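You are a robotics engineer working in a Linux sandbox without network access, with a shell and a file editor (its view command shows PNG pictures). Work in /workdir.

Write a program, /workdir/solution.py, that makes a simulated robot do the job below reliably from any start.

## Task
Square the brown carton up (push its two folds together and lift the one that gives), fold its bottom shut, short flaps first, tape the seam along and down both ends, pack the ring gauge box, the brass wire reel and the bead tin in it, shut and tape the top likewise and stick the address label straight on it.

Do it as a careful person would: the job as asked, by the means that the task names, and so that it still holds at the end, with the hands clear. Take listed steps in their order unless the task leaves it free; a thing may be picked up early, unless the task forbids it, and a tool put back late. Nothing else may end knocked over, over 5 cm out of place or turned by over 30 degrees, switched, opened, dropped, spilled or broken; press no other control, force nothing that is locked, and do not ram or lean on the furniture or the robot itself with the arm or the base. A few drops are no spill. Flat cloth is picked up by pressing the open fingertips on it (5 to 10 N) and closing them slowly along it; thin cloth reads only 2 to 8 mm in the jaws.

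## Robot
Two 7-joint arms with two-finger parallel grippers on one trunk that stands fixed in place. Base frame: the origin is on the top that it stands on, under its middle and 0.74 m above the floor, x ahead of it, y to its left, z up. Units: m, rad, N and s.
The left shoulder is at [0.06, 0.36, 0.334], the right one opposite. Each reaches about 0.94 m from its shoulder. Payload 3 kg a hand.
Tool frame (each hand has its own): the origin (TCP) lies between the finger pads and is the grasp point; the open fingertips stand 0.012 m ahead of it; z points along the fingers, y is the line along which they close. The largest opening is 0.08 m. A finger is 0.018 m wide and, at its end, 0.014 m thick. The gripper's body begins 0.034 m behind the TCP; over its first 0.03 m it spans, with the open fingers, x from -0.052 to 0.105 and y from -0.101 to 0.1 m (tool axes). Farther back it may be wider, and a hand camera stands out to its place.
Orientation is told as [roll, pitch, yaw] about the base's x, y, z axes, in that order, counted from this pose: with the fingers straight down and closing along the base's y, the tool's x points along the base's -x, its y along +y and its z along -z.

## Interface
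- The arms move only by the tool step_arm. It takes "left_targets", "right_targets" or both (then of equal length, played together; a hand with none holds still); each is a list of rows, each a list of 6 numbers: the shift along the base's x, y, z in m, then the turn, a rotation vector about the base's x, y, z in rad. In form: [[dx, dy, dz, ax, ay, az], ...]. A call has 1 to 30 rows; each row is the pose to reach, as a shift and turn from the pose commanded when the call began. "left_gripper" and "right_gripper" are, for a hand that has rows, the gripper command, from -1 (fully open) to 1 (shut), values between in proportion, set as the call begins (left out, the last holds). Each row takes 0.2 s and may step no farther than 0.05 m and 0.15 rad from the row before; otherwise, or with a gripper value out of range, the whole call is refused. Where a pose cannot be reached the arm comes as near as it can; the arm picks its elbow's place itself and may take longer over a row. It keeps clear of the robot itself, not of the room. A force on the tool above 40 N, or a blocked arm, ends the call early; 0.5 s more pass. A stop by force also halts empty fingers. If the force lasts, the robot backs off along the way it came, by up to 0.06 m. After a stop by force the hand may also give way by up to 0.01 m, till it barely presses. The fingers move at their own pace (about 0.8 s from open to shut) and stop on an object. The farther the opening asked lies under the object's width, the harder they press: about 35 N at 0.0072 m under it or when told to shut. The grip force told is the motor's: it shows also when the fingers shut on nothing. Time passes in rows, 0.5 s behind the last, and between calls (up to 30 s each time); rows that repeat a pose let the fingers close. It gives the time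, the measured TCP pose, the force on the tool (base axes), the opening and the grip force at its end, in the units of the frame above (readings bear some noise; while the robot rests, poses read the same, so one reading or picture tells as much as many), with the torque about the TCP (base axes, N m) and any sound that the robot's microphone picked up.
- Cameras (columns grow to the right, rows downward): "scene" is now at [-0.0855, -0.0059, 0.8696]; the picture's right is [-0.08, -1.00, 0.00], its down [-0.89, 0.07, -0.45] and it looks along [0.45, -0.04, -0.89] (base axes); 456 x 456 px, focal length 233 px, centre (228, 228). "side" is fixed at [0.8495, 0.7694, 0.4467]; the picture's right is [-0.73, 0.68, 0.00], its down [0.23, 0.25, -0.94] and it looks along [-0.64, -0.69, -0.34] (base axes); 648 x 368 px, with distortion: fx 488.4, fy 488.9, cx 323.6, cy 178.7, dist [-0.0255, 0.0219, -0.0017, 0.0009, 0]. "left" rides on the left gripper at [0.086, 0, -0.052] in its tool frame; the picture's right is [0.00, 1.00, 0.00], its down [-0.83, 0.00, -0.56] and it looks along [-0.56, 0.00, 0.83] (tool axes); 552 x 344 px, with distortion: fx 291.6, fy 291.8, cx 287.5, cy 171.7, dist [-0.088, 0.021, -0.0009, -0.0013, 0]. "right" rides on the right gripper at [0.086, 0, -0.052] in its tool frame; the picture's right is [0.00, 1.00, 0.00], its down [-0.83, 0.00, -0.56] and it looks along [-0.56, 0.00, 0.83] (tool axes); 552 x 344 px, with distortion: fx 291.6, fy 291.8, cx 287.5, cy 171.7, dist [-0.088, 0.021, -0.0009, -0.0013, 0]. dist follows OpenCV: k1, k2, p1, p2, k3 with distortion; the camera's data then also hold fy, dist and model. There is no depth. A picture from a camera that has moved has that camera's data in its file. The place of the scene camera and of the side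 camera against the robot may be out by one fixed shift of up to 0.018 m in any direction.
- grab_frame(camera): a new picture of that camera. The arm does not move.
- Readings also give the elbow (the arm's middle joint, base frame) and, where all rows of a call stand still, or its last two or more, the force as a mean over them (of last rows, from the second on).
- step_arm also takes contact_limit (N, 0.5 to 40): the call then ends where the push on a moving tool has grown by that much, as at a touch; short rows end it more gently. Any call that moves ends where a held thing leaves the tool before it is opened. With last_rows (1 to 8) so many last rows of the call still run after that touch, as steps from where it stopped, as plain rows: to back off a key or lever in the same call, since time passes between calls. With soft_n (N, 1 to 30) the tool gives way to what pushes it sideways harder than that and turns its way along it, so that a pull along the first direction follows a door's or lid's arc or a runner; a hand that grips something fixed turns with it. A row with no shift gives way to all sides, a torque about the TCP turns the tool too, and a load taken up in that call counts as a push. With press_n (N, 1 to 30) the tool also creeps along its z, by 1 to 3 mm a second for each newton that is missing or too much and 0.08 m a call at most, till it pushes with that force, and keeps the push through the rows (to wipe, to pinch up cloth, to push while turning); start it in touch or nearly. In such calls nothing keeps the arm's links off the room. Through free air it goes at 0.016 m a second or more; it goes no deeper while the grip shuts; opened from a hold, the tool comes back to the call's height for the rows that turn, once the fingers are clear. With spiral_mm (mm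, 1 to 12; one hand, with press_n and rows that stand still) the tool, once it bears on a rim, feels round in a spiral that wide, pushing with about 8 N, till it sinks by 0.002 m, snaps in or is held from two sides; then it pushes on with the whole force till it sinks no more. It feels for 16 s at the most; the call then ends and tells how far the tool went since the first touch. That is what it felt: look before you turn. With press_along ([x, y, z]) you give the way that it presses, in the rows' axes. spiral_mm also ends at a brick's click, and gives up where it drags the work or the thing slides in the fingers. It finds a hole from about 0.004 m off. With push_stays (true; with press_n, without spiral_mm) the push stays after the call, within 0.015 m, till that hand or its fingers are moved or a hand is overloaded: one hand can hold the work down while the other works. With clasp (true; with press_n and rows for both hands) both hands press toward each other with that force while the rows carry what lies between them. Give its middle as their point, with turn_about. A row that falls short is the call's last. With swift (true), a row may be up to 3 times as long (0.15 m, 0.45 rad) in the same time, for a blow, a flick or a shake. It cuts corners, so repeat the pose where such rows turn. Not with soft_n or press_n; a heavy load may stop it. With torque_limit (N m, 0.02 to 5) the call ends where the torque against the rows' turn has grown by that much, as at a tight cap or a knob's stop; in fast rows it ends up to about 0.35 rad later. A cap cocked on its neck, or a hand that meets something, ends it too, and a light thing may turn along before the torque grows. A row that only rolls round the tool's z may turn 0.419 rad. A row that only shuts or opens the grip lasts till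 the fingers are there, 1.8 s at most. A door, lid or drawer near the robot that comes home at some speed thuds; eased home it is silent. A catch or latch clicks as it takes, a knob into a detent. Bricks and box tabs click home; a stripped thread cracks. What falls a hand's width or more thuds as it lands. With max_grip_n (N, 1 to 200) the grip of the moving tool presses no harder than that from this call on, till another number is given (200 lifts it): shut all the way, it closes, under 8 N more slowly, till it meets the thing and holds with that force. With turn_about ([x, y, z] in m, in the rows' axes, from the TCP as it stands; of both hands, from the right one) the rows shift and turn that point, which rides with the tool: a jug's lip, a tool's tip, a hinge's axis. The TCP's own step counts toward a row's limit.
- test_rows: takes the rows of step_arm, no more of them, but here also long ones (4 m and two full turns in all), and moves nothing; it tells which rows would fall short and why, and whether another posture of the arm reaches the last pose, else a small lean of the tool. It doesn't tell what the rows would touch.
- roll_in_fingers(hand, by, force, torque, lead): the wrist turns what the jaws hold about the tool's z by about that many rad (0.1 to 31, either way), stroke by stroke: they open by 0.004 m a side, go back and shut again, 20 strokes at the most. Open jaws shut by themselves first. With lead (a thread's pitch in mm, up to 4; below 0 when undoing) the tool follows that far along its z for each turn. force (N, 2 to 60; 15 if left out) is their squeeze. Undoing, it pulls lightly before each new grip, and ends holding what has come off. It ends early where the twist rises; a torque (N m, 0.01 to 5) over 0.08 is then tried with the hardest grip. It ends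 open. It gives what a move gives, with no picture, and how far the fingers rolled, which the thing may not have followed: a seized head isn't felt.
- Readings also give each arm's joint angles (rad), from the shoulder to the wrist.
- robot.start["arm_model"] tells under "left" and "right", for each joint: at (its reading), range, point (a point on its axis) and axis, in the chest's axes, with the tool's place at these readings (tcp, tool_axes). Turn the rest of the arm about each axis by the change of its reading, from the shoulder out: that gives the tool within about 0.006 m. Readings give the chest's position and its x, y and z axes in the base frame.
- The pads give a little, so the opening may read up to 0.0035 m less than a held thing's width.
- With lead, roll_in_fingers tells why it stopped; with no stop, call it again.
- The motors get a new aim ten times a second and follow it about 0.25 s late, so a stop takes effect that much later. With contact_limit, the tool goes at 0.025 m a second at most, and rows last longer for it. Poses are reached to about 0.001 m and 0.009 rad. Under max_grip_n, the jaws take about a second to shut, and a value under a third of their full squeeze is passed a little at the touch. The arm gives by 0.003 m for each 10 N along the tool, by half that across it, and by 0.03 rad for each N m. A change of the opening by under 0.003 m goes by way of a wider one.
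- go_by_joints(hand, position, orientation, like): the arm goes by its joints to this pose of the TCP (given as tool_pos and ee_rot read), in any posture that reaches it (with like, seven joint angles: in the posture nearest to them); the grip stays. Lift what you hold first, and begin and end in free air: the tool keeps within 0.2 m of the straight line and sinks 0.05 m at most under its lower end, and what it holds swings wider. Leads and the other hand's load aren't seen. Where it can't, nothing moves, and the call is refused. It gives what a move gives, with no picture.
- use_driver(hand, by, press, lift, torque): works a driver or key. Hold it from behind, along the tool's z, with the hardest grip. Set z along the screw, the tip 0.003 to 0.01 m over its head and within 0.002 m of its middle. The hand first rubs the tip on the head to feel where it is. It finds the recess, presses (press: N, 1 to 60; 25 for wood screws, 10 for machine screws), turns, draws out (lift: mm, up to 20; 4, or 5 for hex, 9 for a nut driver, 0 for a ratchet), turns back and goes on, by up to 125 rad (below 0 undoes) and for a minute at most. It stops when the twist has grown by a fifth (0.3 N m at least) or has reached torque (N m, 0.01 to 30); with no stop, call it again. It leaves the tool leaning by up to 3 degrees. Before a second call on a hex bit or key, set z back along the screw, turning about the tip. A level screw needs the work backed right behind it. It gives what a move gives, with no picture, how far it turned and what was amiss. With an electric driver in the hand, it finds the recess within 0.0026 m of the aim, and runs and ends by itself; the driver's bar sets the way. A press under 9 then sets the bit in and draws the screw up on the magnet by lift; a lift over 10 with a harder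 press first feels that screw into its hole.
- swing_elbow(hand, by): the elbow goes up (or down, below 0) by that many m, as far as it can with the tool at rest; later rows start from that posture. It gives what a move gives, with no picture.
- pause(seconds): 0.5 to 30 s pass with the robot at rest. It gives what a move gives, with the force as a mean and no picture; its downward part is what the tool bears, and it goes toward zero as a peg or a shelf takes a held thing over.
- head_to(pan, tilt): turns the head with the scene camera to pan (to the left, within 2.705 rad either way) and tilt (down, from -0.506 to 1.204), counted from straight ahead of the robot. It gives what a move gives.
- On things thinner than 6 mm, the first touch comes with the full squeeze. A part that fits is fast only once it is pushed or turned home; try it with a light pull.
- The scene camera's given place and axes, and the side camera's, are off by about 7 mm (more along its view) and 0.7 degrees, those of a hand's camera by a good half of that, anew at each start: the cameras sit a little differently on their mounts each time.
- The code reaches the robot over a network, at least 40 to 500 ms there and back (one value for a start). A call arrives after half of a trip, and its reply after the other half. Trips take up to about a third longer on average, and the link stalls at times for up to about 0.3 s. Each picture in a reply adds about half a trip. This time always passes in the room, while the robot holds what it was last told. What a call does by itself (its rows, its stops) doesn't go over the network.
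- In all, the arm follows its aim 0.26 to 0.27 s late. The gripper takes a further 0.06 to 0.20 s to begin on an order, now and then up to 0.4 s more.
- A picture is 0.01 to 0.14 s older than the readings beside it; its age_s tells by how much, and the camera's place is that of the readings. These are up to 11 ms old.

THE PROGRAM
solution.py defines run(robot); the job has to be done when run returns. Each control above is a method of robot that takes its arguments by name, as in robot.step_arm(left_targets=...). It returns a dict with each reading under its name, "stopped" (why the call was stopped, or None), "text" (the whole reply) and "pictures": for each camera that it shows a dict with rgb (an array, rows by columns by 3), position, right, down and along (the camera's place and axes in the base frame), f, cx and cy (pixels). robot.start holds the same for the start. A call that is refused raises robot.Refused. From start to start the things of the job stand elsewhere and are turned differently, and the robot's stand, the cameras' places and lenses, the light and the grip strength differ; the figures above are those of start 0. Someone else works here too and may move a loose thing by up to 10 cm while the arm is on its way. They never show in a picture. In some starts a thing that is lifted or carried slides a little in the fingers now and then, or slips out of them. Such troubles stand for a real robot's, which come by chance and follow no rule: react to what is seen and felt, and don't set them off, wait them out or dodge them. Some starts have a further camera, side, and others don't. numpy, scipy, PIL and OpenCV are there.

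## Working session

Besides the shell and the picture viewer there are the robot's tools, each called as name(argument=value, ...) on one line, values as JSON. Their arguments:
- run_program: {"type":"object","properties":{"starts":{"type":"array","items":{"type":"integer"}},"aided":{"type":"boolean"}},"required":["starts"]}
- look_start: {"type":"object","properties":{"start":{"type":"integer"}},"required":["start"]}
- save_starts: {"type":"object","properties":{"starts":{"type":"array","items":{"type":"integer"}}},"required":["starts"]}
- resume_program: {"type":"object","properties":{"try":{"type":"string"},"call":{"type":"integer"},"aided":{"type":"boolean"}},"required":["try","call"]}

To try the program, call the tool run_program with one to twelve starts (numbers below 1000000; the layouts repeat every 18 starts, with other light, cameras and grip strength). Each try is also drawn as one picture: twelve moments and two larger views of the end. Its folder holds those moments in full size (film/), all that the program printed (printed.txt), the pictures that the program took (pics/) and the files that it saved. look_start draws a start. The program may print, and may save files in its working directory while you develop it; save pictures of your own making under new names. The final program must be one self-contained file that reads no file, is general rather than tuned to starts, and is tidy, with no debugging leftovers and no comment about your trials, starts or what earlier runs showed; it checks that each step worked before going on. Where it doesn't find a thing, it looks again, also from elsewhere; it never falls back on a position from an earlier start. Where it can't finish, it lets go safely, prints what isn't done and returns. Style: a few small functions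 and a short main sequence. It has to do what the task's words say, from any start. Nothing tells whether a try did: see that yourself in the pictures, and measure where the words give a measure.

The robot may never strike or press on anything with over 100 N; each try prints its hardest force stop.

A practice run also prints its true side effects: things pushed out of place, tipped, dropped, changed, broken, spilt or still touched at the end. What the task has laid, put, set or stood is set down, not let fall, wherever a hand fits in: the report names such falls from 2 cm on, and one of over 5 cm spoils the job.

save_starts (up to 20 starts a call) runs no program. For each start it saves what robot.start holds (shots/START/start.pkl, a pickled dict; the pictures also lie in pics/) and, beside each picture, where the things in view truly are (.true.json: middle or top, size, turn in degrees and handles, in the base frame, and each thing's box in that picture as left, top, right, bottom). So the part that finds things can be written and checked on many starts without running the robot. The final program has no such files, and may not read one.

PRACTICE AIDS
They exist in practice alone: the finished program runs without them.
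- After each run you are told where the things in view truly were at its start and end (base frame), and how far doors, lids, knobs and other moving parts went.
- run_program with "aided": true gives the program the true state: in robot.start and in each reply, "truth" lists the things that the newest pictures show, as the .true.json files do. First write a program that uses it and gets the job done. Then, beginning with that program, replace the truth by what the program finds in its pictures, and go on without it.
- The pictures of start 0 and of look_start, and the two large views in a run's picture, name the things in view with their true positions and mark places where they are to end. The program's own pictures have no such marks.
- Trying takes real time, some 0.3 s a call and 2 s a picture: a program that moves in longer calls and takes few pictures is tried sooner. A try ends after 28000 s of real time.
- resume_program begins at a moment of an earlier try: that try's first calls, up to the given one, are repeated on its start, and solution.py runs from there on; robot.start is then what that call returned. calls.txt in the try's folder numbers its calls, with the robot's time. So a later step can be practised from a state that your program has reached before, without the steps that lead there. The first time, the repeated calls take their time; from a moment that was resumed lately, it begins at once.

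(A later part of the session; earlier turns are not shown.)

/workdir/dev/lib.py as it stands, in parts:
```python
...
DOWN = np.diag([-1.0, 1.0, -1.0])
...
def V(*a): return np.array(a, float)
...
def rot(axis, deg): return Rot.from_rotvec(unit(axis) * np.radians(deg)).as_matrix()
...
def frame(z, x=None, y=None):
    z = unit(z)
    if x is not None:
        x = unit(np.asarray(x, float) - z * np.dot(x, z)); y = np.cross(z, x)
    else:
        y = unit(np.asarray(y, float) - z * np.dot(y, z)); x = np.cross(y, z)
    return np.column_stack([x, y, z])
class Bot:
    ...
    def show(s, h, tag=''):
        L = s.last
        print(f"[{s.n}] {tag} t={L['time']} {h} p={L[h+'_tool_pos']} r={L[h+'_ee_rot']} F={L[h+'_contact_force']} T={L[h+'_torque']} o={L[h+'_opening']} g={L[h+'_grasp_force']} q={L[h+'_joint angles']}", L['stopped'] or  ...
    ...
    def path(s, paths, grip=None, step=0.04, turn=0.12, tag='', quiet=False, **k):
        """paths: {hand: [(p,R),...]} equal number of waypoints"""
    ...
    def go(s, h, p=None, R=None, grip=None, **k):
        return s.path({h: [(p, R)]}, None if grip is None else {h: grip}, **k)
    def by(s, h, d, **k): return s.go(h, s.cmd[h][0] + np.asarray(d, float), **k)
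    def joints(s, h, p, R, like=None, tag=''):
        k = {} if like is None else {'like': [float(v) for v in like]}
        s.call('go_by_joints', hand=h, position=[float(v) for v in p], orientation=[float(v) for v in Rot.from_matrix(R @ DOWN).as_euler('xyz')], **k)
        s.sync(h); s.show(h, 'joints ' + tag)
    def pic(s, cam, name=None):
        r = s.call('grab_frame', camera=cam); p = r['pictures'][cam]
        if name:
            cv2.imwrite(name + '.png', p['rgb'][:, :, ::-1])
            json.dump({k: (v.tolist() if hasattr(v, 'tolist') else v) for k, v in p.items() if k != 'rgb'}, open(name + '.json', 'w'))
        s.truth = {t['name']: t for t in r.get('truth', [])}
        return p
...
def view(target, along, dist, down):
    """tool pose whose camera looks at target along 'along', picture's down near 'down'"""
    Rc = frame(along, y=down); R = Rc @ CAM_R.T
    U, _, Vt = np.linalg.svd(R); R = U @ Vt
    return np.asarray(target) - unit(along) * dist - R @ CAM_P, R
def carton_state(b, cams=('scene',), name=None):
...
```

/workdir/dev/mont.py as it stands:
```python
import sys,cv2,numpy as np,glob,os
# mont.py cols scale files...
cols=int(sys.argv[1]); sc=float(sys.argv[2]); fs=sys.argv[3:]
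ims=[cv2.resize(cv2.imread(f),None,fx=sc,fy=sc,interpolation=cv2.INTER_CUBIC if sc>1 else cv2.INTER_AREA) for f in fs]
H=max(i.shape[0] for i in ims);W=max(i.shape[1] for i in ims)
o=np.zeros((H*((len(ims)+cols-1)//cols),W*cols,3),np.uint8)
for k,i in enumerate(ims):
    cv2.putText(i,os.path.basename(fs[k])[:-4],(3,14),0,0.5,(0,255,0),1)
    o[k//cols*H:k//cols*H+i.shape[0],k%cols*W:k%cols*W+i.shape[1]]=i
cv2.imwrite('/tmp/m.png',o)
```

```bash
cd /workdir; cat > dev/kin.py <<'E'
"""Own kinematic + capsule model of the (mirror symmetric) two-arm robot. Everything is computed for the RIGHT arm; left by mirroring."""
import numpy as np
from lib import *
LO = np.array([-2.862, -1.728, -2.862, 0.105, -2.862, -0.576, -3.648]); HI = np.array([2.862, 1.728, 2.862, 3.037, 2.862, 3.124, 2.077])
M = np.diag([1., -1., 1.])
def Rz(a): c, s = np.cos(a), np.sin(a); return np.array([[c, -s, 0], [s, c, 0], [0, 0, 1]])
def Ry(a): c, s = np.cos(a), np.sin(a); return np.array([[c, 0, s], [0, 1, 0], [-s, 0, c]])
def chain(q):
    S = V(0.06, -0.36, 0.334)
    R1 = Rz(q[0]); R2 = R1 @ Ry(q[1]); R3 = R2 @ Rz(q[2]); E = S + R3 @ V(0.0825, 0, 0.316)
    R4 = R3 @ Ry(q[3]); W = E + R4 @ V(-0.0825, 0, 0.384); R5 = R4 @ Rz(q[4]); R6 = R5 @ Ry(q[5])
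    F = W + R6 @ V(-0.088, 0, 0); R7 = R6 @ Rz(q[6]); T = F + R7 @ V(0, 0, 0.207)
    pts = [S, S, S, E, W, W, F]; ax = [Z, R1[:, 1], R2[:, 2], R3[:, 1], R4[:, 2], R5[:, 1], R6[:, 2]]
    return T, R7, np.array(pts), np.array(ax), (R1, R2, R3, R4, R5, R6, R7)
def mir(h, p, R): return (p, R) if h == 'right' else (M @ p, M @ R @ M)
def fk(h, q):
    T, R, *_ = chain(q); return mir(h, T, R)
def jac(q):
    T, R, P, A, _ = chain(q); return T, R, np.vstack([np.cross(A, T - P).T, A.T])
def swivel_ik(h, p, R, n=72):
    """all analytic solutions over q7 samples"""
    p, R = mir(h, np.asarray(p, float), R); out = []; S = V(0.06, -0.36, 0.334)
    a, b = np.hypot(.0825, .316), np.hypot(.0825, .384); off = np.arctan2(.0825, .316) + np.arctan2(.0825, .384)
    for q7 in np.linspace(LO[6], HI[6], n):
        R6 = R @ Rz(-q7); W = p - 0.207 * R[:, 2] + 0.088 * R6[:, 0]; d = np.linalg.norm(W - S)
        c = (d * d - a * a - b * b) / (2 * a * b)
        if abs(c) > 1: continue
        q4 = np.arccos(c) + off
        if q4 > HI[3]: continue
        w4 = Ry(-q4) @ V(.0825, 0, .316) + V(-.0825, 0, .384); w6 = R6.T @ (W - S)
        # Rz(-q5) w4 = Ry(q6) w6
        s5 = -w6[1] / w4[0]
        if abs(s5) > 1: continue
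        for q5 in (np.arcsin(s5), np.pi - np.arcsin(s5)):
            q5 = (q5 + np.pi) % (2 * np.pi) - np.pi
            w5 = Rz(-q5) @ w4; q6 = np.arctan2(w5[0], w5[2]) - np.arctan2(w6[0], w6[2]); q6 = (q6 + 1) % (2 * np.pi) - 1
            R3 = R6 @ Ry(-q6) @ Rz(-q5) @ Ry(-q4)
            for sg in (1, -1):
                q2 = sg * np.arccos(np.clip(R3[2, 2], -1, 1)); q1 = np.arctan2(sg * R3[1, 2], sg * R3[0, 2]); q3 = np.arctan2(sg * R3[2, 1], -sg * R3[2, 0])
                q = np.array([q1, q2, q3, q4, q5, q6, q7])
                if (q >= LO).all() and (q <= HI).all(): out.append(q)
    return out
def caps(h, q, opening=0.08):
    T, R, P, A, (R1, R2, R3, R4, R5, R6, R7) = chain(q); S, E, W, F = P[0], P[3], P[4], P[6]
    c = {'base': (V(.06, -.36, .0), V(.06, -.36, .10), .095), 'l1': (V(.06, -.36, .14), S, .065), 'l2': (S - .06 * A[1], S + .06 * A[1], .062),
         'l3': (S + .07 * A[2], S + .24 * A[2], .062), 'l4': (E - .06 * A[3], E + .06 * A[3], .06), 'l5': (W - .31 * A[4], W - .21 * A[4], .06),
         'l5b': (W - .2 * A[4] - .08 * A[5], W - .08 * A[5], .04), 'l6': (W - .07 * A[5], W + .01 * A[5], .055), 'l7': (F - .04 * A[6], F + .08 * A[6], .048),
         'l7b': (F + .082 * A[6], F + .082 * A[6] + .06 * R7[:, 0], .03),
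         'hand': (T + R @ V(0, -.075, -.065), T + R @ V(0, .075, -.065), .032), 'cam': (T + R @ V(.03, 0, -.085), T + R @ V(.09, 0, -.055), .018),
         'box': (T + R @ V(-.04, 0, -.085), T + R @ V(-.04, 0, -.055), .018)}
    for s in (1, -1): c[f'f{s}'] = (T + R @ V(0, s * (opening / 2 + .007), .004), T + R @ V(0, s * (opening / 2 + .013), -.034), .008)
    if h == 'left': c = {k: (M @ a, M @ b, r) for k, (a, b, r) in c.items()}
    return c
def segdist(a, b, c, d):
    u, v, w = b - a, d - c, a - c; A, B, C, D, E = u @ u, u @ v, v @ v, u @ w, v @ w; den = A * C - B * B
    s = min(1, max(0, (B * E - C * D) / den)) if den > 1e-12 else 0
    t = min(1, max(0, (B * s + E) / C)); s = min(1, max(0, (B * t - D) / A))
    return np.linalg.norm(w + s * u - t * v)
POLE = {'pole': (V(0, 0, 0), V(-0.09, 0, 0.85), .025), 'plate': (V(-.06, 0, .085), V(.06, 0, .085), .035), 'foot': (V(0, 0, 0), V(0, 0, .03), .05)}
def gap(c1, c2):
    return min(((segdist(a, b, c, d) - r - s, k, l) for k, (a, b, r) in c1.items() for l, (c, d, s) in c2.items()))
def selfgap(h, q):
    c = caps(h, q); far = {k: c[k] for k in ('l5b', 'l6', 'l7', 'l7b', 'hand', 'cam', 'box', 'f1', 'f-1')}
    g = gap(far, {**{k: c[k] for k in ('base', 'l1', 'l2')}, **POLE})
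    g = min(g, gap({k: c[k] for k in ('hand', 'cam', 'box')}, {k: c[k] for k in ('l5b', 'l5')}))
    t = min((min(a[2], b[2]) - r, k, 'table') for k, (a, b, r) in c.items() if k in ('l4', 'l5', 'l5b', 'l6', 'l7', 'l7b') )
    return min(g, t)
def margin(q): return np.min(np.minimum(q - LO, HI - q))
def best(h, p, R, n=72):
    s = [(min(margin(q), 0.4) + 5 * min(selfgap(h, q)[0], 0.04) - 0.03 * (abs(q[0]) + abs(q[2]) + abs(q[4])), q) for q in swivel_ik(h, p, R, n) if abs(q[2]) < 2.0 and abs(q[0]) < 2.2]
    return max(s, key=lambda t: t[0])[1] if s else None
def report(h, p, R, tag=''):
    q = best(h, p, R)
    if q is None: print(tag, h, 'UNREACHABLE'); return
    g = selfgap(h, q); print(tag, h, np.round(q, 2), 'margin %.2f' % margin(q), 'gap %.3f %s-%s' % g); return q
if __name__ == '__main__':
    print(fk('right', [0.012, 0.349, -0.012, 1.84, 0.005, 0.953, -0.003])); print(fk('left', [-0.178, -0.482, -1.316, 2.801, -0.452, 0.986, -2.581]))
    print(fk('right', [0.38, -0.337, 0.792, 2.8, 1.428, 0.421, 1.473]), selfgap('right',[0.38, -0.337, 0.792, 2.8, 1.428, 0.421, 1.473]))
    for z in (0.2, 0.1, 0.015):
      for t in (0, 30, 60):
        for sx in (1, -1):
            report('left', V(.254, .40, z), frame(rot(X, -t) @ -Z, x=sx * Y), f'z={z} tilt={t} sx={sx}')
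E
cd dev; python3 kin.py
```

```text
(array([ 0.6942, -0.3593,  0.2404]), array([[-1.    , -0.0008, -0.0004],
       [-0.0008,  1.    , -0.    ],
       [ 0.0004, -0.    , -1.    ]]))
(array([0.1299, 0.6284, 0.1324]), array([[ 0.0019,  1.    ,  0.0028],
       [ 0.9075, -0.0006, -0.4201],
       [-0.4201,  0.0033, -0.9075]]))
(array([ 0.2548, -0.0003,  0.2001]), array([[ 0.0026,  1.    ,  0.0005],
       [ 0.8669, -0.0026,  0.4985],
       [ 0.4985, -0.0008, -0.8669]])) (np.float64(0.054129184870447544), 'l5b', 'l2')
z=0.2 tilt=0 sx=1 left UNREACHABLE
z=0.2 tilt=0 sx=-1 left UNREACHABLE
z=0.2 tilt=30 sx=1 left [-1.54 -1.39  1.06  3.03  1.11  1.96 -3.  ] margin 0.00 gap -0.003 l5b-l2
z=0.2 tilt=30 sx=-1 left [-1.53 -1.38  1.06  3.03  1.11  1.95  0.14] margin 0.00 gap -0.003 l5b-l2
z=0.2 tilt=60 sx=1 left [ 1.03  1.19 -1.77  2.82  1.02  2.3  -3.41] margin 0.22 gap 0.044 hand-l2
z=0.2 tilt=60 sx=-1 left [ 0.98  1.46 -1.71  2.79  1.04  2.52 -0.42] margin 0.25 gap 0.044 hand-l2
z=0.1 tilt=0 sx=1 left [ 1.19  0.16 -1.58  2.85 -2.64 -0.33  0.71] margin 0.19 gap 0.014 hand-base
z=0.1 tilt=0 sx=-1 left [ 1.19  0.16 -1.58  2.85 -2.64 -0.33 -2.44] margin 0.19 gap 0.014 hand-base
z=0.1 tilt=30 sx=1 left [-1.3   0.37  0.54  2.68 -2.78 -0.54  0.46] margin 0.04 gap 0.023 hand-base
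z=0.1 tilt=30 sx=-1 left [-1.3   0.37  0.53  2.68 -2.78 -0.54 -2.68] margin 0.04 gap 0.023 hand-base
z=0.1 tilt=60 sx=1 left [ 0.82  0.91 -1.37  2.81  1.2   1.89 -3.41] margin 0.23 gap 0.029 hand-base
z=0.1 tilt=60 sx=-1 left [ 0.88  1.18 -1.38  2.79  1.29  2.14 -0.34] margin 0.24 gap 0.029 hand-base
z=0.015 tilt=0 sx=1 left [-0.4   0.34 -0.02  2.79 -2.62 -0.01  0.63] margin 0.24 gap -0.001 hand-base
z=0.015 tilt=0 sx=-1 left [ 0.01  0.34  0.02  2.8   2.59 -0.01 -0.99] margin 0.24 gap -0.001 hand-base
z=0.015 tilt=30 sx=1 left [-1.09  0.65  0.23  2.6  -2.59 -0.36  0.14] margin 0.21 gap 0.012 hand-base
z=0.015 tilt=30 sx=-1 left [-1.09  0.65  0.23  2.6  -2.59 -0.36 -3.  ] margin 0.21 gap 0.012 hand-base
z=0.015 tilt=60 sx=1 left [-0.2   0.51 -0.44  2.74  1.06  1.19 -3.33] margin 0.30 gap -0.004 l7b-table
z=0.015 tilt=60 sx=-1 left [ 0.13  0.63 -0.71  2.72  1.18  1.37 -0.26] margin 0.31 gap 0.026 hand-base
```

```bash
cd /workdir; cat > dev/vis.py <<'E'
import numpy as np, cv2, json
def load(base):
    p = json.load(open(base + '.json')); p['rgb'] = cv2.imread(base + '.png')[:, :, ::-1].copy(); return p
def project(pic, P):
    P = np.asarray(P, float); d = P - np.asarray(pic['position'])
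    z = d @ np.asarray(pic['along']); z = np.where(z > 1e-3, z, np.nan)
    x, y = d @ np.asarray(pic['right']) / z, d @ np.asarray(pic['down']) / z
    k1, k2, p1, p2, k3 = pic['dist'] if 'dist' in pic else (0,) * 5
    r2 = x * x + y * y; k = 1 + r2 * (k1 + r2 * (k2 + r2 * k3))
    x, y = x * k + 2 * p1 * x * y + p2 * (r2 + 2 * x * x), y * k + p1 * (r2 + 2 * y * y) + 2 * p2 * x * y
    return np.stack([pic['f'] * x + pic['cx'], pic.get('fy', pic['f']) * y + pic['cy']], -1)
def ortho(pic, x0, x1, y0, y1, z=0.0, res=0.002):
    """rows: x from x1 down to x0; columns: y from y1 down to y0"""
    xs, ys = np.meshgrid(np.arange(x1, x0, -res), np.arange(y1, y0, -res), indexing='ij')
    uv = np.nan_to_num(project(pic, np.stack([xs, ys, np.full_like(xs, z)], -1)), nan=-9).astype(np.float32)
    return cv2.remap(pic['rgb'], uv[..., 0] - .5, uv[..., 1] - .5, cv2.INTER_CUBIC)
def ray(pic, uv):
    K = np.array([[pic['f'], 0, pic['cx']], [0, pic.get('fy', pic['f']), pic['cy']], [0, 0, 1]])
    n = cv2.undistortPoints(np.asarray(uv, float).reshape(-1, 1, 2), K, np.asarray(pic.get('dist', [0] * 5), float)).reshape(-1, 2)
    return n[:, :1] * np.asarray(pic['right']) + n[:, 1:] * np.asarray(pic['down']) + np.asarray(pic['along'])
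def onplane(pic, uv, z):
    r = ray(pic, uv); o = np.asarray(pic['position']); return o + r * ((z - o[2]) / r[:, 2])[:, None]
E
cd dev; python3 - <<'E'
from vis import *
ims=[]
for i in range(18):
    p=load(f'../shots/{i}/pics/000_scene'); res=0.0032
    o=ortho(p,-0.12,0.6,-0.65,0.72,0,res)[:,:,::-1].copy()
    f=lambda x,y:(int((0.72-y)/res),int((0.6-x)/res))
    for x in np.arange(0,0.6,0.1):
        for y in np.arange(-0.6,0.71,0.1): cv2.circle(o,f(x,y),1 if abs(y)>.01 else 2,(255,0,0),-1)
    cv2.putText(o,str(i),(3,16),0,0.6,(0,255,0),2); ims.append(o)
ims=[ims[i] for i in range(18) if i not in (1,17)]
cv2.imwrite('/tmp/m.png',np.vstack([np.hstack(ims[r*4:r*4+4]) for r in range(4)]))
E
```

```text
(no output)
```

View /tmp/m.png

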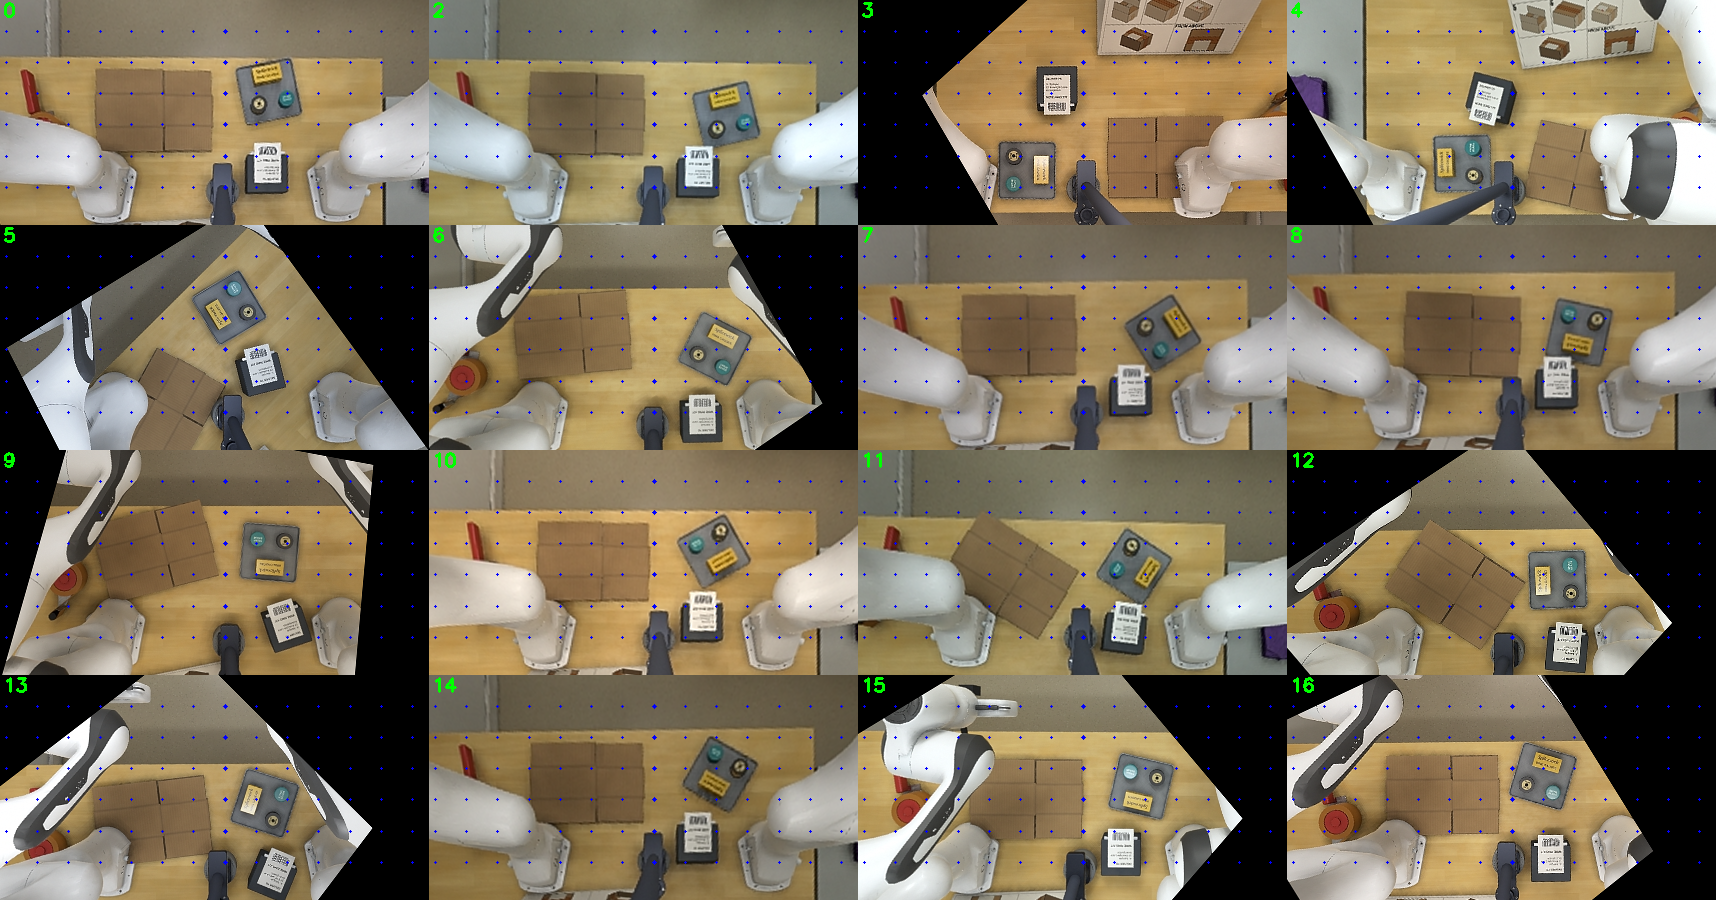

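```bash
cd /workdir/dev; python3 - <<'E'
from vis import *
c=np.array([0.214,0.54]); a=np.radians(10); u=np.array([np.cos(a),np.sin(a)]); v=np.array([-np.sin(a),np.cos(a)])
def gun(p,z,u0,u1,v0,v1,res,g=0.01):
    vs,us=np.meshgrid(np.arange(v1,v0,-res),np.arange(u0,u1,res),indexing='ij')
    P=np.concatenate([c+us[...,None]*u+vs[...,None]*v,np.full(us.shape+(1,),z)],-1)
    uv=np.nan_to_num(project(p,P),nan=-9).astype(np.float32)
    o=cv2.remap(p['rgb'],uv[...,0]-.5,uv[...,1]-.5,cv2.INTER_CUBIC)[:,:,::-1].copy()
    o=(255*(o/255.)**0.7).astype(np.uint8)
    for x in np.arange(np.ceil(u0/g)*g,u1,g):
        for y in np.arange(np.ceil(v0/g)*g,v1,g): cv2.circle(o,(int((x-u0)/res),int((v1-y)/res)),2 if (round(x/g)%5==0 and round(y/g)%5==0) else 1,(255,0,0),-1)
    return o
A=gun(load('../runs/003_start0/g1'),0.055,-0.17,0.17,-0.08,0.08,0.0003)
B=np.hstack([gun(load('../runs/003_start0/g2'),0.054,-0.17,-0.085,-0.02,0.065,0.00015),gun(load('../runs/003_start0/g0'),0.054,-0.17,-0.085,-0.02,0.065,0.00015)])
w=min(A.shape[1],B.shape[1])
cv2.imwrite('/tmp/m.png',np.vstack([A[:,:w],B[:,:w]]))
E
```

```text
(no output)
```

View /tmp/m.png

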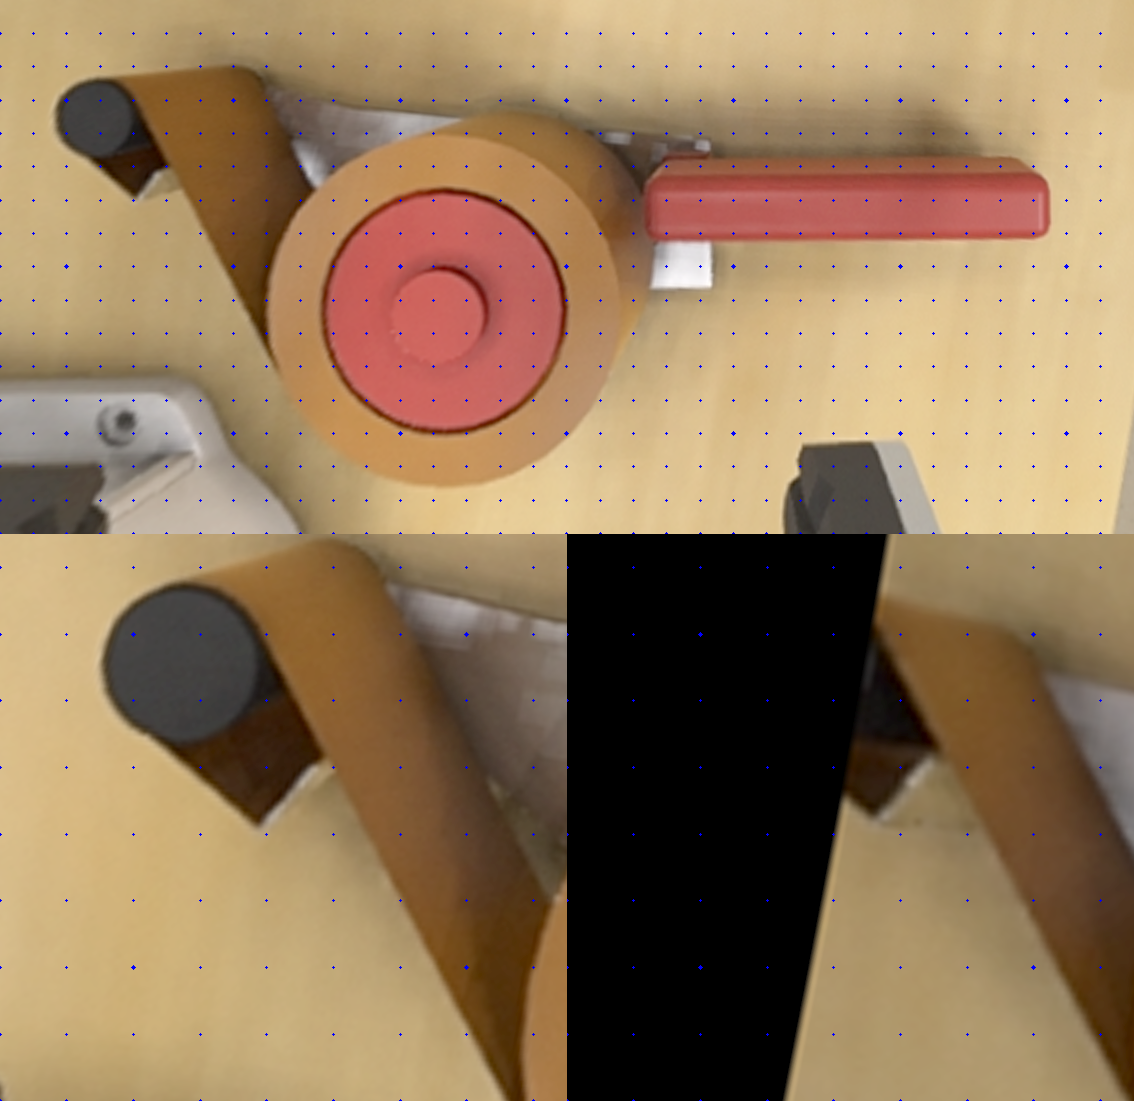

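```bash
cd /workdir
cd dev; python3 - <<'E'
from kin import *
for yaw in range(0,360,45):
  for tl in (0,20):
    out=[]
    for th in (0,30,60,90):
        p=V(.28,.25+.15*np.cos(np.radians(th)),.013+.15*np.sin(np.radians(th))); R=rot(X,-tl)@rot(Z,yaw)@DOWN
        q=best('left',p,R); out.append('--' if q is None else '%s m%.2f g%.3f'%(np.round(q[[0,4,6]],1),margin(q),selfgap('left',q)[0]))
    print(yaw,tl,' | '.join(out))
E
```

```text
0 0 [-0.1  2.5 -2.5] m0.31 g0.023 | [-1.   2.6 -2.5] m0.25 g0.025 | [ 1.4  2.8 -2.5] m0.08 g0.036 | [-0.8 -2.8 -3.1] m0.00 g0.051
0 20 [-0.9 -2.5  1.8] m0.32 g0.030 | [-0.7 -2.5  1.9] m0.13 g0.028 | [ 1.4  2.7 -2.8] m0.07 g0.033 | [ 1.2 -2.7 -3.5] m0.09 g0.057
45 0 [-0.1  2.5 -1.7] m0.31 g0.045 | [ 0.8 -2.6 -3.2] m0.25 g0.055 | [-1.1 -2.8 -2.7] m0.08 g0.056 | [-0.8 -2.8 -2.3] m0.01 g0.070
45 20 [-1.2  2.5 -2.2] m0.32 g0.043 | [-0.9 -2.6 -3.4] m0.16 g0.056 | [ 0.1 -2.5 -3.3] m0.02 g0.064 | [ 0.2 -2.5 -3. ] m0.03 g0.074
90 0 [-0.   2.5 -0.9] m0.31 g0.023 | [ 0.8 -2.6 -2.4] m0.26 g0.029 | [-1.1 -2.8 -1.9] m0.08 g0.052 | [-0.8 -2.8 -1.5] m0.01 g0.068
90 20 [-0.9 -2.5 -2.9] m0.32 g0.031 | [-1.  -2.7 -2.6] m0.16 g0.032 | [-0.7 -2.5 -2.5] m0.02 g0.049 | [ 0.3 -2.5 -2.2] m0.04 g0.072
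135 0 [-0.   2.5 -0.1] m0.30 g0.040 | [ 0.8 -2.6 -1.6] m0.25 g0.051 | [-1.2 -2.7 -1.1] m0.07 g0.055 | [-0.8 -2.8 -0.7] m0.00 g0.079
135 20 [-0.9 -2.5 -2.1] m0.32 g0.040 | [-1.  -2.7 -1.8] m0.16 g0.053 | [ 1.4  2.7 -0.4] m0.08 g0.052 | [-0.1 -2.4 -1.5] m0.02 g0.095
180 0 [-0.1  2.5  0.6] m0.31 g0.071 | [ 0.8 -2.6 -0.8] m0.25 g0.066 | [-1.1 -2.7 -0.3] m0.08 g0.056 | [-0.8 -2.8  0.1] m0.00 g0.079
180 20 [-0.9 -2.5 -1.4] m0.32 g0.076 | [-1.  -2.7 -1. ] m0.16 g0.075 | [1.4 2.7 0.4] m0.07 g0.052 | [ 0.1 -2.4 -0.7] m0.03 g0.091
225 0 [-0.1  2.5  1.4] m0.31 g0.064 | [ 0.8 -2.6 -0. ] m0.25 g0.063 | [-1.1 -2.8  0.5] m0.08 g0.056 | [-0.8 -2.8  0.9] m0.01 g0.070
225 20 [-0.9 -2.5 -0.6] m0.32 g0.074 | [-0.9 -2.6 -0.3] m0.16 g0.066 | [ 0.  -2.5 -0.2] m0.02 g0.064 | [ 0.2 -2.5  0.1] m0.04 g0.074
270 0 [-0.3 -2.5  0.5] m0.31 g0.023 | [ 0.8 -2.6  0.8] m0.26 g0.029 | [-1.1 -2.8  1.3] m0.08 g0.052 | [-0.8 -2.8  1.7] m0.01 g0.068
270 20 [-0.9 -2.5  0.2] m0.32 g0.031 | [-1.  -2.7  0.5] m0.16 g0.032 | [1.4 2.8 1.9] m0.08 g0.049 | [ 1.2 -2.7  1.3] m0.10 g0.066
315 0 [-0.   2.5 -3.2] m0.30 g0.040 | [-1.   2.6 -3.3] m0.26 g0.051 | [-1.2 -2.7  2. ] m0.07 g0.051 | [ 1.7  2.8 -3.1] m0.01 g0.048
315 20 [-0.9 -2.5  1. ] m0.32 g0.040 | [-1.  -2.7  1.4] m0.16 g0.053 | [ 1.4  2.7 -3.6] m0.08 g0.052 | [-0.1 -2.4  1.7] m0.02 g0.072
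```

```bash
cd /workdir/dev; python3 - <<'E'
from kin import *
def nat(h,p,R):
    s=[q for q in swivel_ik(h,p,R,120) if abs(q[4])<1.6 and abs(q[2])<1.5 and abs(q[0])<1.7]
    if not s: return None
    return max(s,key=lambda q:min(margin(q),.3)+5*min(selfgap(h,q)[0],.04)-.03*(abs(q[0])+abs(q[2])+abs(q[4])))
for az in (0,30,60,90):
  for tl in (20,35,50):
    out=[]
    for th in (0,45,90):
        p=V(.28,.25+.15*np.cos(np.radians(th)),.013+.15*np.sin(np.radians(th)))
        z=-(rot(Z,az)@rot(Y,tl)@Z); R=frame(z,x=-(rot(Z,az)@X))
        q=nat('left',p,R); out.append('--' if q is None else '%s m%.2f g%.3f'%(np.round(q[[3,4,5,6]],1),margin(q),selfgap('left',q)[0]))
    print(az,tl,' | '.join(out))
E
```

```text
0 20 [ 2.9 -1.3  0.8  0.7] m0.18 g0.046 | [ 2.9 -1.1  1.4  0.8] m0.09 g0.059 | [ 2.9  0.9  1.3 -0.3] m0.14 g0.039
0 35 [ 2.8 -0.1  0.7 -0. ] m0.23 g0.069 | [2.9 0.  1.  0. ] m0.17 g0.095 | [2.8 0.3 1.2 0.2] m0.23 g0.089
0 50 [ 2.6 -0.1  1.  -0. ] m0.42 g0.047 | [2.7 0.  1.3 0. ] m0.34 g0.095 | [2.6 0.2 1.4 0.2] m0.39 g0.089
30 20 [ 3.   0.6  0.3 -0.1] m0.08 g0.050 | [ 3.  -1.1  1.2  1.2] m0.05 g0.047 | [3.  0.5 0.9 0.4] m0.02 g0.071
30 35 [ 2.8  0.3  0.7 -0. ] m0.23 g0.069 | [2.9 0.2 1.  0.2] m0.13 g0.088 | [ 2.8  1.2  2.1 -0.3] m0.27 g0.047
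30 50 [2.6 0.2 1.  0. ] m0.41 g0.047 | [2.7 0.3 1.2 0.1] m0.30 g0.091 | [2.8 0.5 1.3 0.3] m0.27 g0.085
60 20 [ 2.9  1.   0.3 -0.1] m0.09 g0.047 | [3.  1.3 1.4 0. ] m0.00 g-0.029 | [3.  1.3 1.5 0.4] m0.01 g-0.020
60 35 [ 2.8  0.9  0.7 -0.1] m0.21 g0.069 | [3.  0.5 0.9 0.3] m0.04 g0.068 | [3.  0.8 1.  0.6] m0.00 g0.047
60 50 [2.7 0.6 0.9 0. ] m0.34 g0.047 | [2.9 0.5 1.1 0.2] m0.18 g0.076 | [2.9 0.8 1.2 0.4] m0.09 g0.066
90 20 [ 2.9  1.4  0.3 -0. ] m0.10 g0.031 | -- | --
90 35 [ 2.9  1.2  0.6 -0. ] m0.15 g0.037 | -- | --
90 50 [ 2.8  1.2  1.1 -0.1] m0.26 g0.044 | [3.  0.9 1.  0.3] m0.02 g0.037 | --
```

```bash
cd /workdir; cat > solution.py <<'E'
import sys; sys.path.insert(0,'/workdir/dev')
from lib import *
def run(robot):
    b=Bot(robot)
    # silhouettes of the left hand by the right camera
    b.go('left',V(0.55,0.15,0.25),rot(Z,0)@DOWN,quiet=True)
    p,R=view(V(0.55,0.15,0.33),V(0,1,0),0.40,V(0,0,-1)); b.joints('right',p,R); b.pic('right','h0')
    b.go('left',R=rot(Z,90)@DOWN,quiet=True); b.show('left'); b.pic('right','h1')
    b.go('left',V(0.55,-0.05,0.32),R=rot(Z,90)@DOWN,grip=0.0,quiet=True); b.show('left'); b.pic('right','h2')
    b.go('left',R=rot(Z,0)@DOWN,quiet=True); b.show('left'); b.pic('right','h3')
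    RL=rot(Y,30)@DOWN; RR=frame(V(0,0,-1),x=V(0,-1,0))
    b.go('left',V(0.4,0.4,0.25),RL,quiet=True)
    b.joints('right',V(0.3,0.0,0.2),RR)
    b.path({'left':[(V(0.28,0.415,0.15),None),(V(0.28,0.415,0.03),None)],'right':[(V(0.27,0.0,0.15),None),(V(0.27,0.0,0.03),None)]},grip={'left':0.0,'right':0.0})
    for h in('left','right'):
        b.by(h,V(0,0,-0.03),contact_limit=3)
        b.by(h,V(0,0,0.0015))
    b.go('right',V(0.27,0.02,b.cmd['right'][0][2]))
    b.by('left',V(0,-0.03,0),contact_limit=5,step=0.003)
    carton_state(b,('side',),'a')
    p0=b.cmd['left'][0].copy()
    for th in (4,8,14,20,30,40,50):
        t=np.radians(th)
        b.go('left',p0+V(0,-0.15*(1-np.cos(t)),0.15*np.sin(t)),step=0.005); b.show('right')
        carton_state(b,('side',),f'b{th}')
    b.by('left',V(0,0.06,0.03),step=0.01)
    carton_state(b,('side',),'c')
E
```

```text
(no output)
```

run_program(starts=[0], aided=true)

```text
start 0: the program crashed; ended at 2 s after 2 calls; force stops 0; side effects: none; picture: runs/005_start0/film.png
truly, at the start (base frame, m): ring gauge box middle [0.359, -0.137, 0.019], turned -79.0 degrees; brown carton inside top [0.299, 0.135, 0.079], turned 90.0 degrees; brass wire reel middle [0.268, -0.113, 0.017], turned -79.0 degrees; bead tin middle [0.284, -0.197, 0.018], turned -79.0 degrees; address label middle [0.08, -0.13, 0.075], turned 90.0 degrees; brown carton back bottom flap middle [0.343, 0.285, 0.011], turned to 0.0 degrees (shut 90.0, open 0.0); brown carton front bottom flap middle [0.343, 0.135, 0.002], turned to 0.0 degrees (shut 90.0, open 0.0); brown carton left bottom flap middle [0.339, 0.105, 0.008], turned to 0.0 degrees (shut 90.0, open 0.0); brown carton right bottom flap middle [0.339, 0.315, 0.004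], turned to -0.0 degrees (shut 90.0, open 0.0); brown carton back wall middle [0.254, 0.285, 0.011], turned to 178.0 degrees (shut 90.0, open 0.0); brown carton left wall middle [0.254, 0.105, 0.008], turned to 2.0 degrees (shut 90.0, open 0.0); brown carton right wall middle [0.254, 0.315, 0.004], turned to 2.0 degrees (shut 90.0, open 0.0)
truly, at the end (base frame, m): ring gauge box middle [0.359, -0.137, 0.019], turned -79.0 degrees; brown carton inside top [0.299, 0.135, 0.079], turned 90.0 degrees; brass wire reel middle [0.268, -0.113, 0.017], turned -79.0 degrees; bead tin middle [0.284, -0.197, 0.018], turned -79.0 degrees; address label middle [0.08, -0.13, 0.075], turned 90.0 degrees; brown carton front bottom flap middle [0.343, 0.135, 0.002], turned to 0.0 degrees (shut 90.0, open 0.0); brown carton left bottom flap middle [0.339, 0.105, 0.008], turned to 0.0 degrees (shut 90.0, open 0.0); brown carton back bottom flap middle [0.343, 0.285, 0.011], turned to 0.0 degrees (shut 90.0, open 0.0); brown carton right bottom flap middle [0.339, 0.315, 0.004], turned to -0.0 degrees (shut 90.0, open 0.0); brown carton left wall middle [0.254, 0.105, 0.008], turned to 2.0 degrees (shut 90.0, open 0.0); brown carton back wall middle [0.254, 0.285, 0.011], turned to 178.0 degrees (shut 90.0, open 0.0); brown carton right wall middle [0.254, 0.315, 0.004], turned to 2.0 degrees (shut 90.0, open 0.0)
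truly, parts that move: brown carton back bottom flap turns from 90 (shut) to 0 (open) degrees: 0 at the start, 0 to 0 on the way, 0 at the end; brown carton front bottom flap turns from 90 (shut) to 0 (open) degrees: 0 at the start, 0 to 0 on the way, 0 at the end; brown carton left bottom flap turns from 90 (shut) to 0 (open) degrees: 0 at the start, 0 to 0 on the way, 0 at the end; brown carton right bottom flap turns from 90 (shut) to 0 (open) degrees: -0 at the start, -0 to -0 on the way, -0 at the end; brown carton back wall turns from 90 (shut) to 0 (open) degrees: 178 at the start, 178 to 178 on the way, 178 at the end; brown carton left wall turns from 90 (shut) to 0 (open) degrees: 2 at the start, 2 to 2 on the way, 2 at the end; brown carton right wall turns from 90 (shut) to 0 (open) degrees: 2 at the start, 2 to 2 on the way, 2 at the end
Traceback (most recent call last):
  File "solution.py", line 7, in run
    p,R=view(V(0.55,0.15,0.33),V(0,1,0),0.40,V(0,0,-1)); b.joints('right',p,R); b.pic('right','h0')
                                                         ~~~~~~~~^^^^^^^^^^^^^
  File "/workdir/dev/lib.py", line 72, in joints
    s.call('go_by_joints', hand=h, position=[float(v) for v in p], orientation=[float(v) for v in Rot.from_matrix(R @ DOWN).as_euler('xyz')], **k)
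    ~~~~~~^^^^^^^^^^^^^^^^^^^^^^^^^^^^^^^^^^^^^^^^^^^^^^^^^^^^^^^^^^^^^^^^^^^^^^^^^^^^^^^^^^^^^^^^^^^^^^^^^^^^^^^^^^^^^^^^^^^^^^^^^^^^^^^^^^^^^^^^
  File "/workdir/dev/lib.py", line 27, in call
    r = getattr(s.r, name)(**k); s.n += 1
Refused: it found no way there; nothing moved
```

```bash
cd /workdir/dev; python3 - <<'E'
from kin import *
for t,al,d in [(V(0.55,0.15,0.33),V(0,1,0),0.40),(V(0.55,0.2,0.33),V(0,1,0),0.30),(V(0.65,0.25,0.33),V(0.3,1,0),0.30)]:
    p,R=view(t,al,d,V(0,0,-1)); print(p); report('right',p,R)
E
```

```text
[ 0.55   -0.1587  0.2881]
 right [ 0.08  0.54 -0.11  2.23  1.83  2.18  0.46] margin 0.81 gap 0.076 hand-l5b
[ 0.55   -0.0087  0.2881]
 right [-0.03  0.61  0.33  2.14  1.95  1.86  0.38] margin 0.90 gap 0.082 hand-l5b
[0.59   0.0501 0.2881]
 right [0.07 0.64 0.39 2.07 2.27 1.7  0.22] margin 0.59 gap 0.087 hand-l5b
```

```bash
cd /workdir; python3 - <<'E'
s=open('solution.py').read()
s=s.replace("V(0,0,-1)); b.joints('right',p,R); b.pic('right','h0')","V(0,0,1)); b.go('right',p,R); b.pic('right','h0')")
s=s.replace("b.joints('right',V(0.3,0.0,0.2),RR)","b.go('right',V(0.35,0.0,0.2),RR)")
s=s.replace("V(0.55,-0.05,0.32)","V(0.55,-0.03,0.30)")
open('solution.py','w').write(s)
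E
```

```text
(no output)
```

run_program(starts=[0], aided=true)

```text
start 0: the program ran to its end; ended at 48 s after 35 calls; force stops 1, the hardest at 40 N; side effects: none; picture: runs/006_start0/film.png
truly, at the start (base frame, m): ring gauge box middle [0.359, -0.137, 0.019], turned -79.0 degrees; brown carton inside top [0.299, 0.135, 0.079], turned 90.0 degrees; brass wire reel middle [0.268, -0.113, 0.017], turned -79.0 degrees; bead tin middle [0.284, -0.197, 0.018], turned -79.0 degrees; address label middle [0.08, -0.13, 0.075], turned 90.0 degrees; brown carton back bottom flap middle [0.343, 0.285, 0.011], turned to 0.0 degrees (shut 90.0, open 0.0); brown carton front bottom flap middle [0.343, 0.135, 0.002], turned to 0.0 degrees (shut 90.0, open 0.0); brown carton left bottom flap middle [0.339, 0.105, 0.008], turned to 0.0 degrees (shut 90.0, open 0.0); brown carton right bottom flap middle [0.339, 0.315, 0.004], turned to -0.0 degrees (shut 90.0, open 0.0); brown carton back wall middle [0.254, 0.285, 0.011], turned to 178.0 degrees (shut 90.0, open 0.0); brown carton left wall middle [0.254, 0.105, 0.008], turned to 2.0 degrees (shut 90.0, open 0.0); brown carton right wall middle [0.254, 0.315, 0.004], turned to 2.0 degrees (shut 90.0, open 0.0)
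truly, at the end (base frame, m): brown carton middle [0.254, 0.133, 0.002], turned 90.0 degrees; ring gauge box middle [0.359, -0.137, 0.019], turned -79.0 degrees; brown carton inside top [0.298, 0.133, 0.079], turned 90.0 degrees; bead tin middle [0.284, -0.197, 0.018], turned -79.0 degrees; address label middle [0.08, -0.13, 0.075], turned 90.0 degrees; brown carton left wall middle [0.254, 0.103, 0.008], turned to 2.0 degrees (shut 90.0, open 0.0); brown carton left bottom flap middle [0.339, 0.103, 0.008], turned to 0.1 degrees (shut 90.0, open 0.0); brown carton left top flap middle [0.169, 0.103, 0.009], turned to -0.4 degrees (shut 90.0, open 0.0); brown carton front bottom flap middle [0.343, 0.133, 0.002], turned to 0.0 degrees (shut 90.0, open 0.0); brown carton front top flap middle [0.165, 0.133, 0.002], turned to 0.7 degrees (shut 90.0, open 0.0); picking tray middle [0.315, -0.146, 0.006], turned -79.0 degrees; brown carton right wall middle [0.253, 0.313, 0.004], turned to 2.0 degrees (shut 90.0, open 0.0); brown carton right bottom flap middle [0.338, 0.313, 0.004], turned to -0.0 degrees (shut 90.0, open 0.0); brown carton back wall middle [0.253, 0.283, 0.011], turned to 178.0 degrees (shut 90.0, open 0.0); red tape gun middle [0.214, 0.54, 0.029], turned -170.0 degrees; brown carton back bottom flap middle [0.342, 0.283, 0.011], turned to 0.1 degrees (shut 90.0, open 0.0)
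truly, parts that move: brown carton back bottom flap turns from 90 (shut) to 0 (open) degrees: 0 at the start, 0 to 0.1 on the way, 0.1 at the end; brown carton front bottom flap turns from 90 (shut) to 0 (open) degrees: 0 at the start, 0 to 0 on the way, 0 at the end; brown carton left bottom flap turns from 90 (shut) to 0 (open) degrees: 0 at the start, 0 to 0.1 on the way, 0.1 at the end; brown carton right bottom flap turns from 90 (shut) to 0 (open) degrees: -0 at the start, -0 to -0 on the way, -0 at the end; brown carton back wall turns from 90 (shut) to 0 (open) degrees: 178 at the start, 177.8 to 178 on the way, 178 at the end; brown carton left wall turns from 90 (shut) to 0 (open) degrees: 2 at the start, 2 to 2.2 on the way, 2 at the end; brown carton right wall turns from 90 (shut) to 0 (open) degrees: 2 at the start, 2 to 2.2 on the way, 2 at the end; brown carton right top flap turns from 90 (shut) to 0 (open) degrees: -0 at the start, -0 to -0 on the way, -0 at the end
right p=[0.2698, 0.0189, 0.0131] r=[0.0, 0.0, 1.571] F=[-0.4, -0.7, -0.1] T=[0.05, -0.01, 0.03] o=0.0 g=0.0 q=[0.496, 0.494, 0.415, 2.503, -0.827, 0.264, 0.105]  ['stops so far: 1, the hardest at 40 N']
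   CARTON b20 back_b=0 back_t=0 back_wall=178 front_b=0 front_t=1 left_b=0 left_t=-0 left_wall=2 right_b=-0 right_wall=2 None ([0.298, 0.133, 0.079], 90.0)
[28]  t=40.6 left p=[0.2796, 0.3804, 0.0922] r=[-0.003, 0.524, -0.002] F=[-0.1, 0.3, -0.8] T=[0.02, -0.03, -0.02] o=0.0 g=27.1 q=[0.785, -0.148, -0.916, 2.923, -0.218, 0.846, 0.093]  ['stops so far: 1, the hardest at 40 N']
[28]  t=40.6 right p=[0.2697, 0.0189, 0.0131] r=[0.0, 0.0, 1.571] F=[0.1, 0.8, 0.5] T=[0.03, -0.03, 0.02] o=0.0 g=0.1 q=[0.496, 0.494, 0.415, 2.503, -0.827, 0.264, 0.105]  ['stops so far: 1, the hardest at 40 N']
   CARTON b30 back_b=0 back_wall=178 front_b=0 front_t=1 left_b=0 left_t=-0 left_wall=2 right_b=-0 right_t=-0 right_wall=2 None ([0.298, 0.133, 0.079], 90.0)
[30]  t=42.9 left p=[0.2792, 0.3655, 0.114] r=[-0.002, 0.524, -0.002] F=[0.3, 0.0, 0.1] T=[-0.02, 0.02, -0.02] o=0.0 g=27.6 q=[0.78, -0.276, -0.89, 2.925, -0.283, 0.949, 0.195]  ['stops so far: 1, the hardest at 40 N']
[30]  t=42.9 right p=[0.2697, 0.0189, 0.0131] r=[0.0, 0.0, 1.571] F=[-0.8, 0.4, -0.8] T=[0.03, 0.05, -0.02] o=0.0 g=0.0 q=[0.496, 0.494, 0.415, 2.503, -0.827, 0.264, 0.105]  ['stops so far: 1, the hardest at 40 N']
   CARTON b40 back_b=0 back_wall=178 front_b=0 front_t=1 left_b=0 left_t=-0 left_wall=2 right_b=-0 right_t=-0 right_wall=2 None ([0.298, 0.133, 0.079], 90.0)
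[32]  t=45.0 left p=[0.2786, 0.3471, 0.1316] r=[-0.003, 0.524, -0.002] F=[-0.6, 0.4, 0.9] T=[0.0, 0.0, -0.01] o=0.0 g=27.5 q=[0.775, -0.356, -0.829, 2.923, -0.274, 1.021, 0.258]  ['stops so far: 1, the hardest at 40 N']
[32]  t=45.0 right p=[0.2697, 0.0189, 0.0131] r=[0.0, 0.0, 1.571] F=[0.2, 0.0, 0.8] T=[-0.02, 0.01, 0.01] o=0.0 g=0.1 q=[0.496, 0.494, 0.415, 2.503, -0.827, 0.264, 0.105]  ['stops so far: 1, the hardest at 40 N']
   CARTON b50 back_b=0 back_wall=178 front_b=0 front_t=1 left_b=0 left_t=-0 left_wall=2 right_b=-0 right_t=-0 right_wall=2 None ([0.298, 0.133, 0.079], 90.0)
[34]  t=47.5 left p=[0.2779, 0.4075, 0.1616] r=[-0.003, 0.524, -0.003] F=[0.1, 0.8, 0.2] T=[0.02, 0.01, 0.01] o=0.0 g=27.4 q=[0.602, -0.499, -0.852, 2.89, -0.44, 1.196, 0.202]  ['stops so far: 1, the hardest at 40 N']
   CARTON c back_b=0 back_wall=178 front_b=0 front_t=1 left_b=0 left_t=-0 left_wall=2 right_b=-0 right_wall=2 None ([0.298, 0.133, 0.079], 90.0)
```

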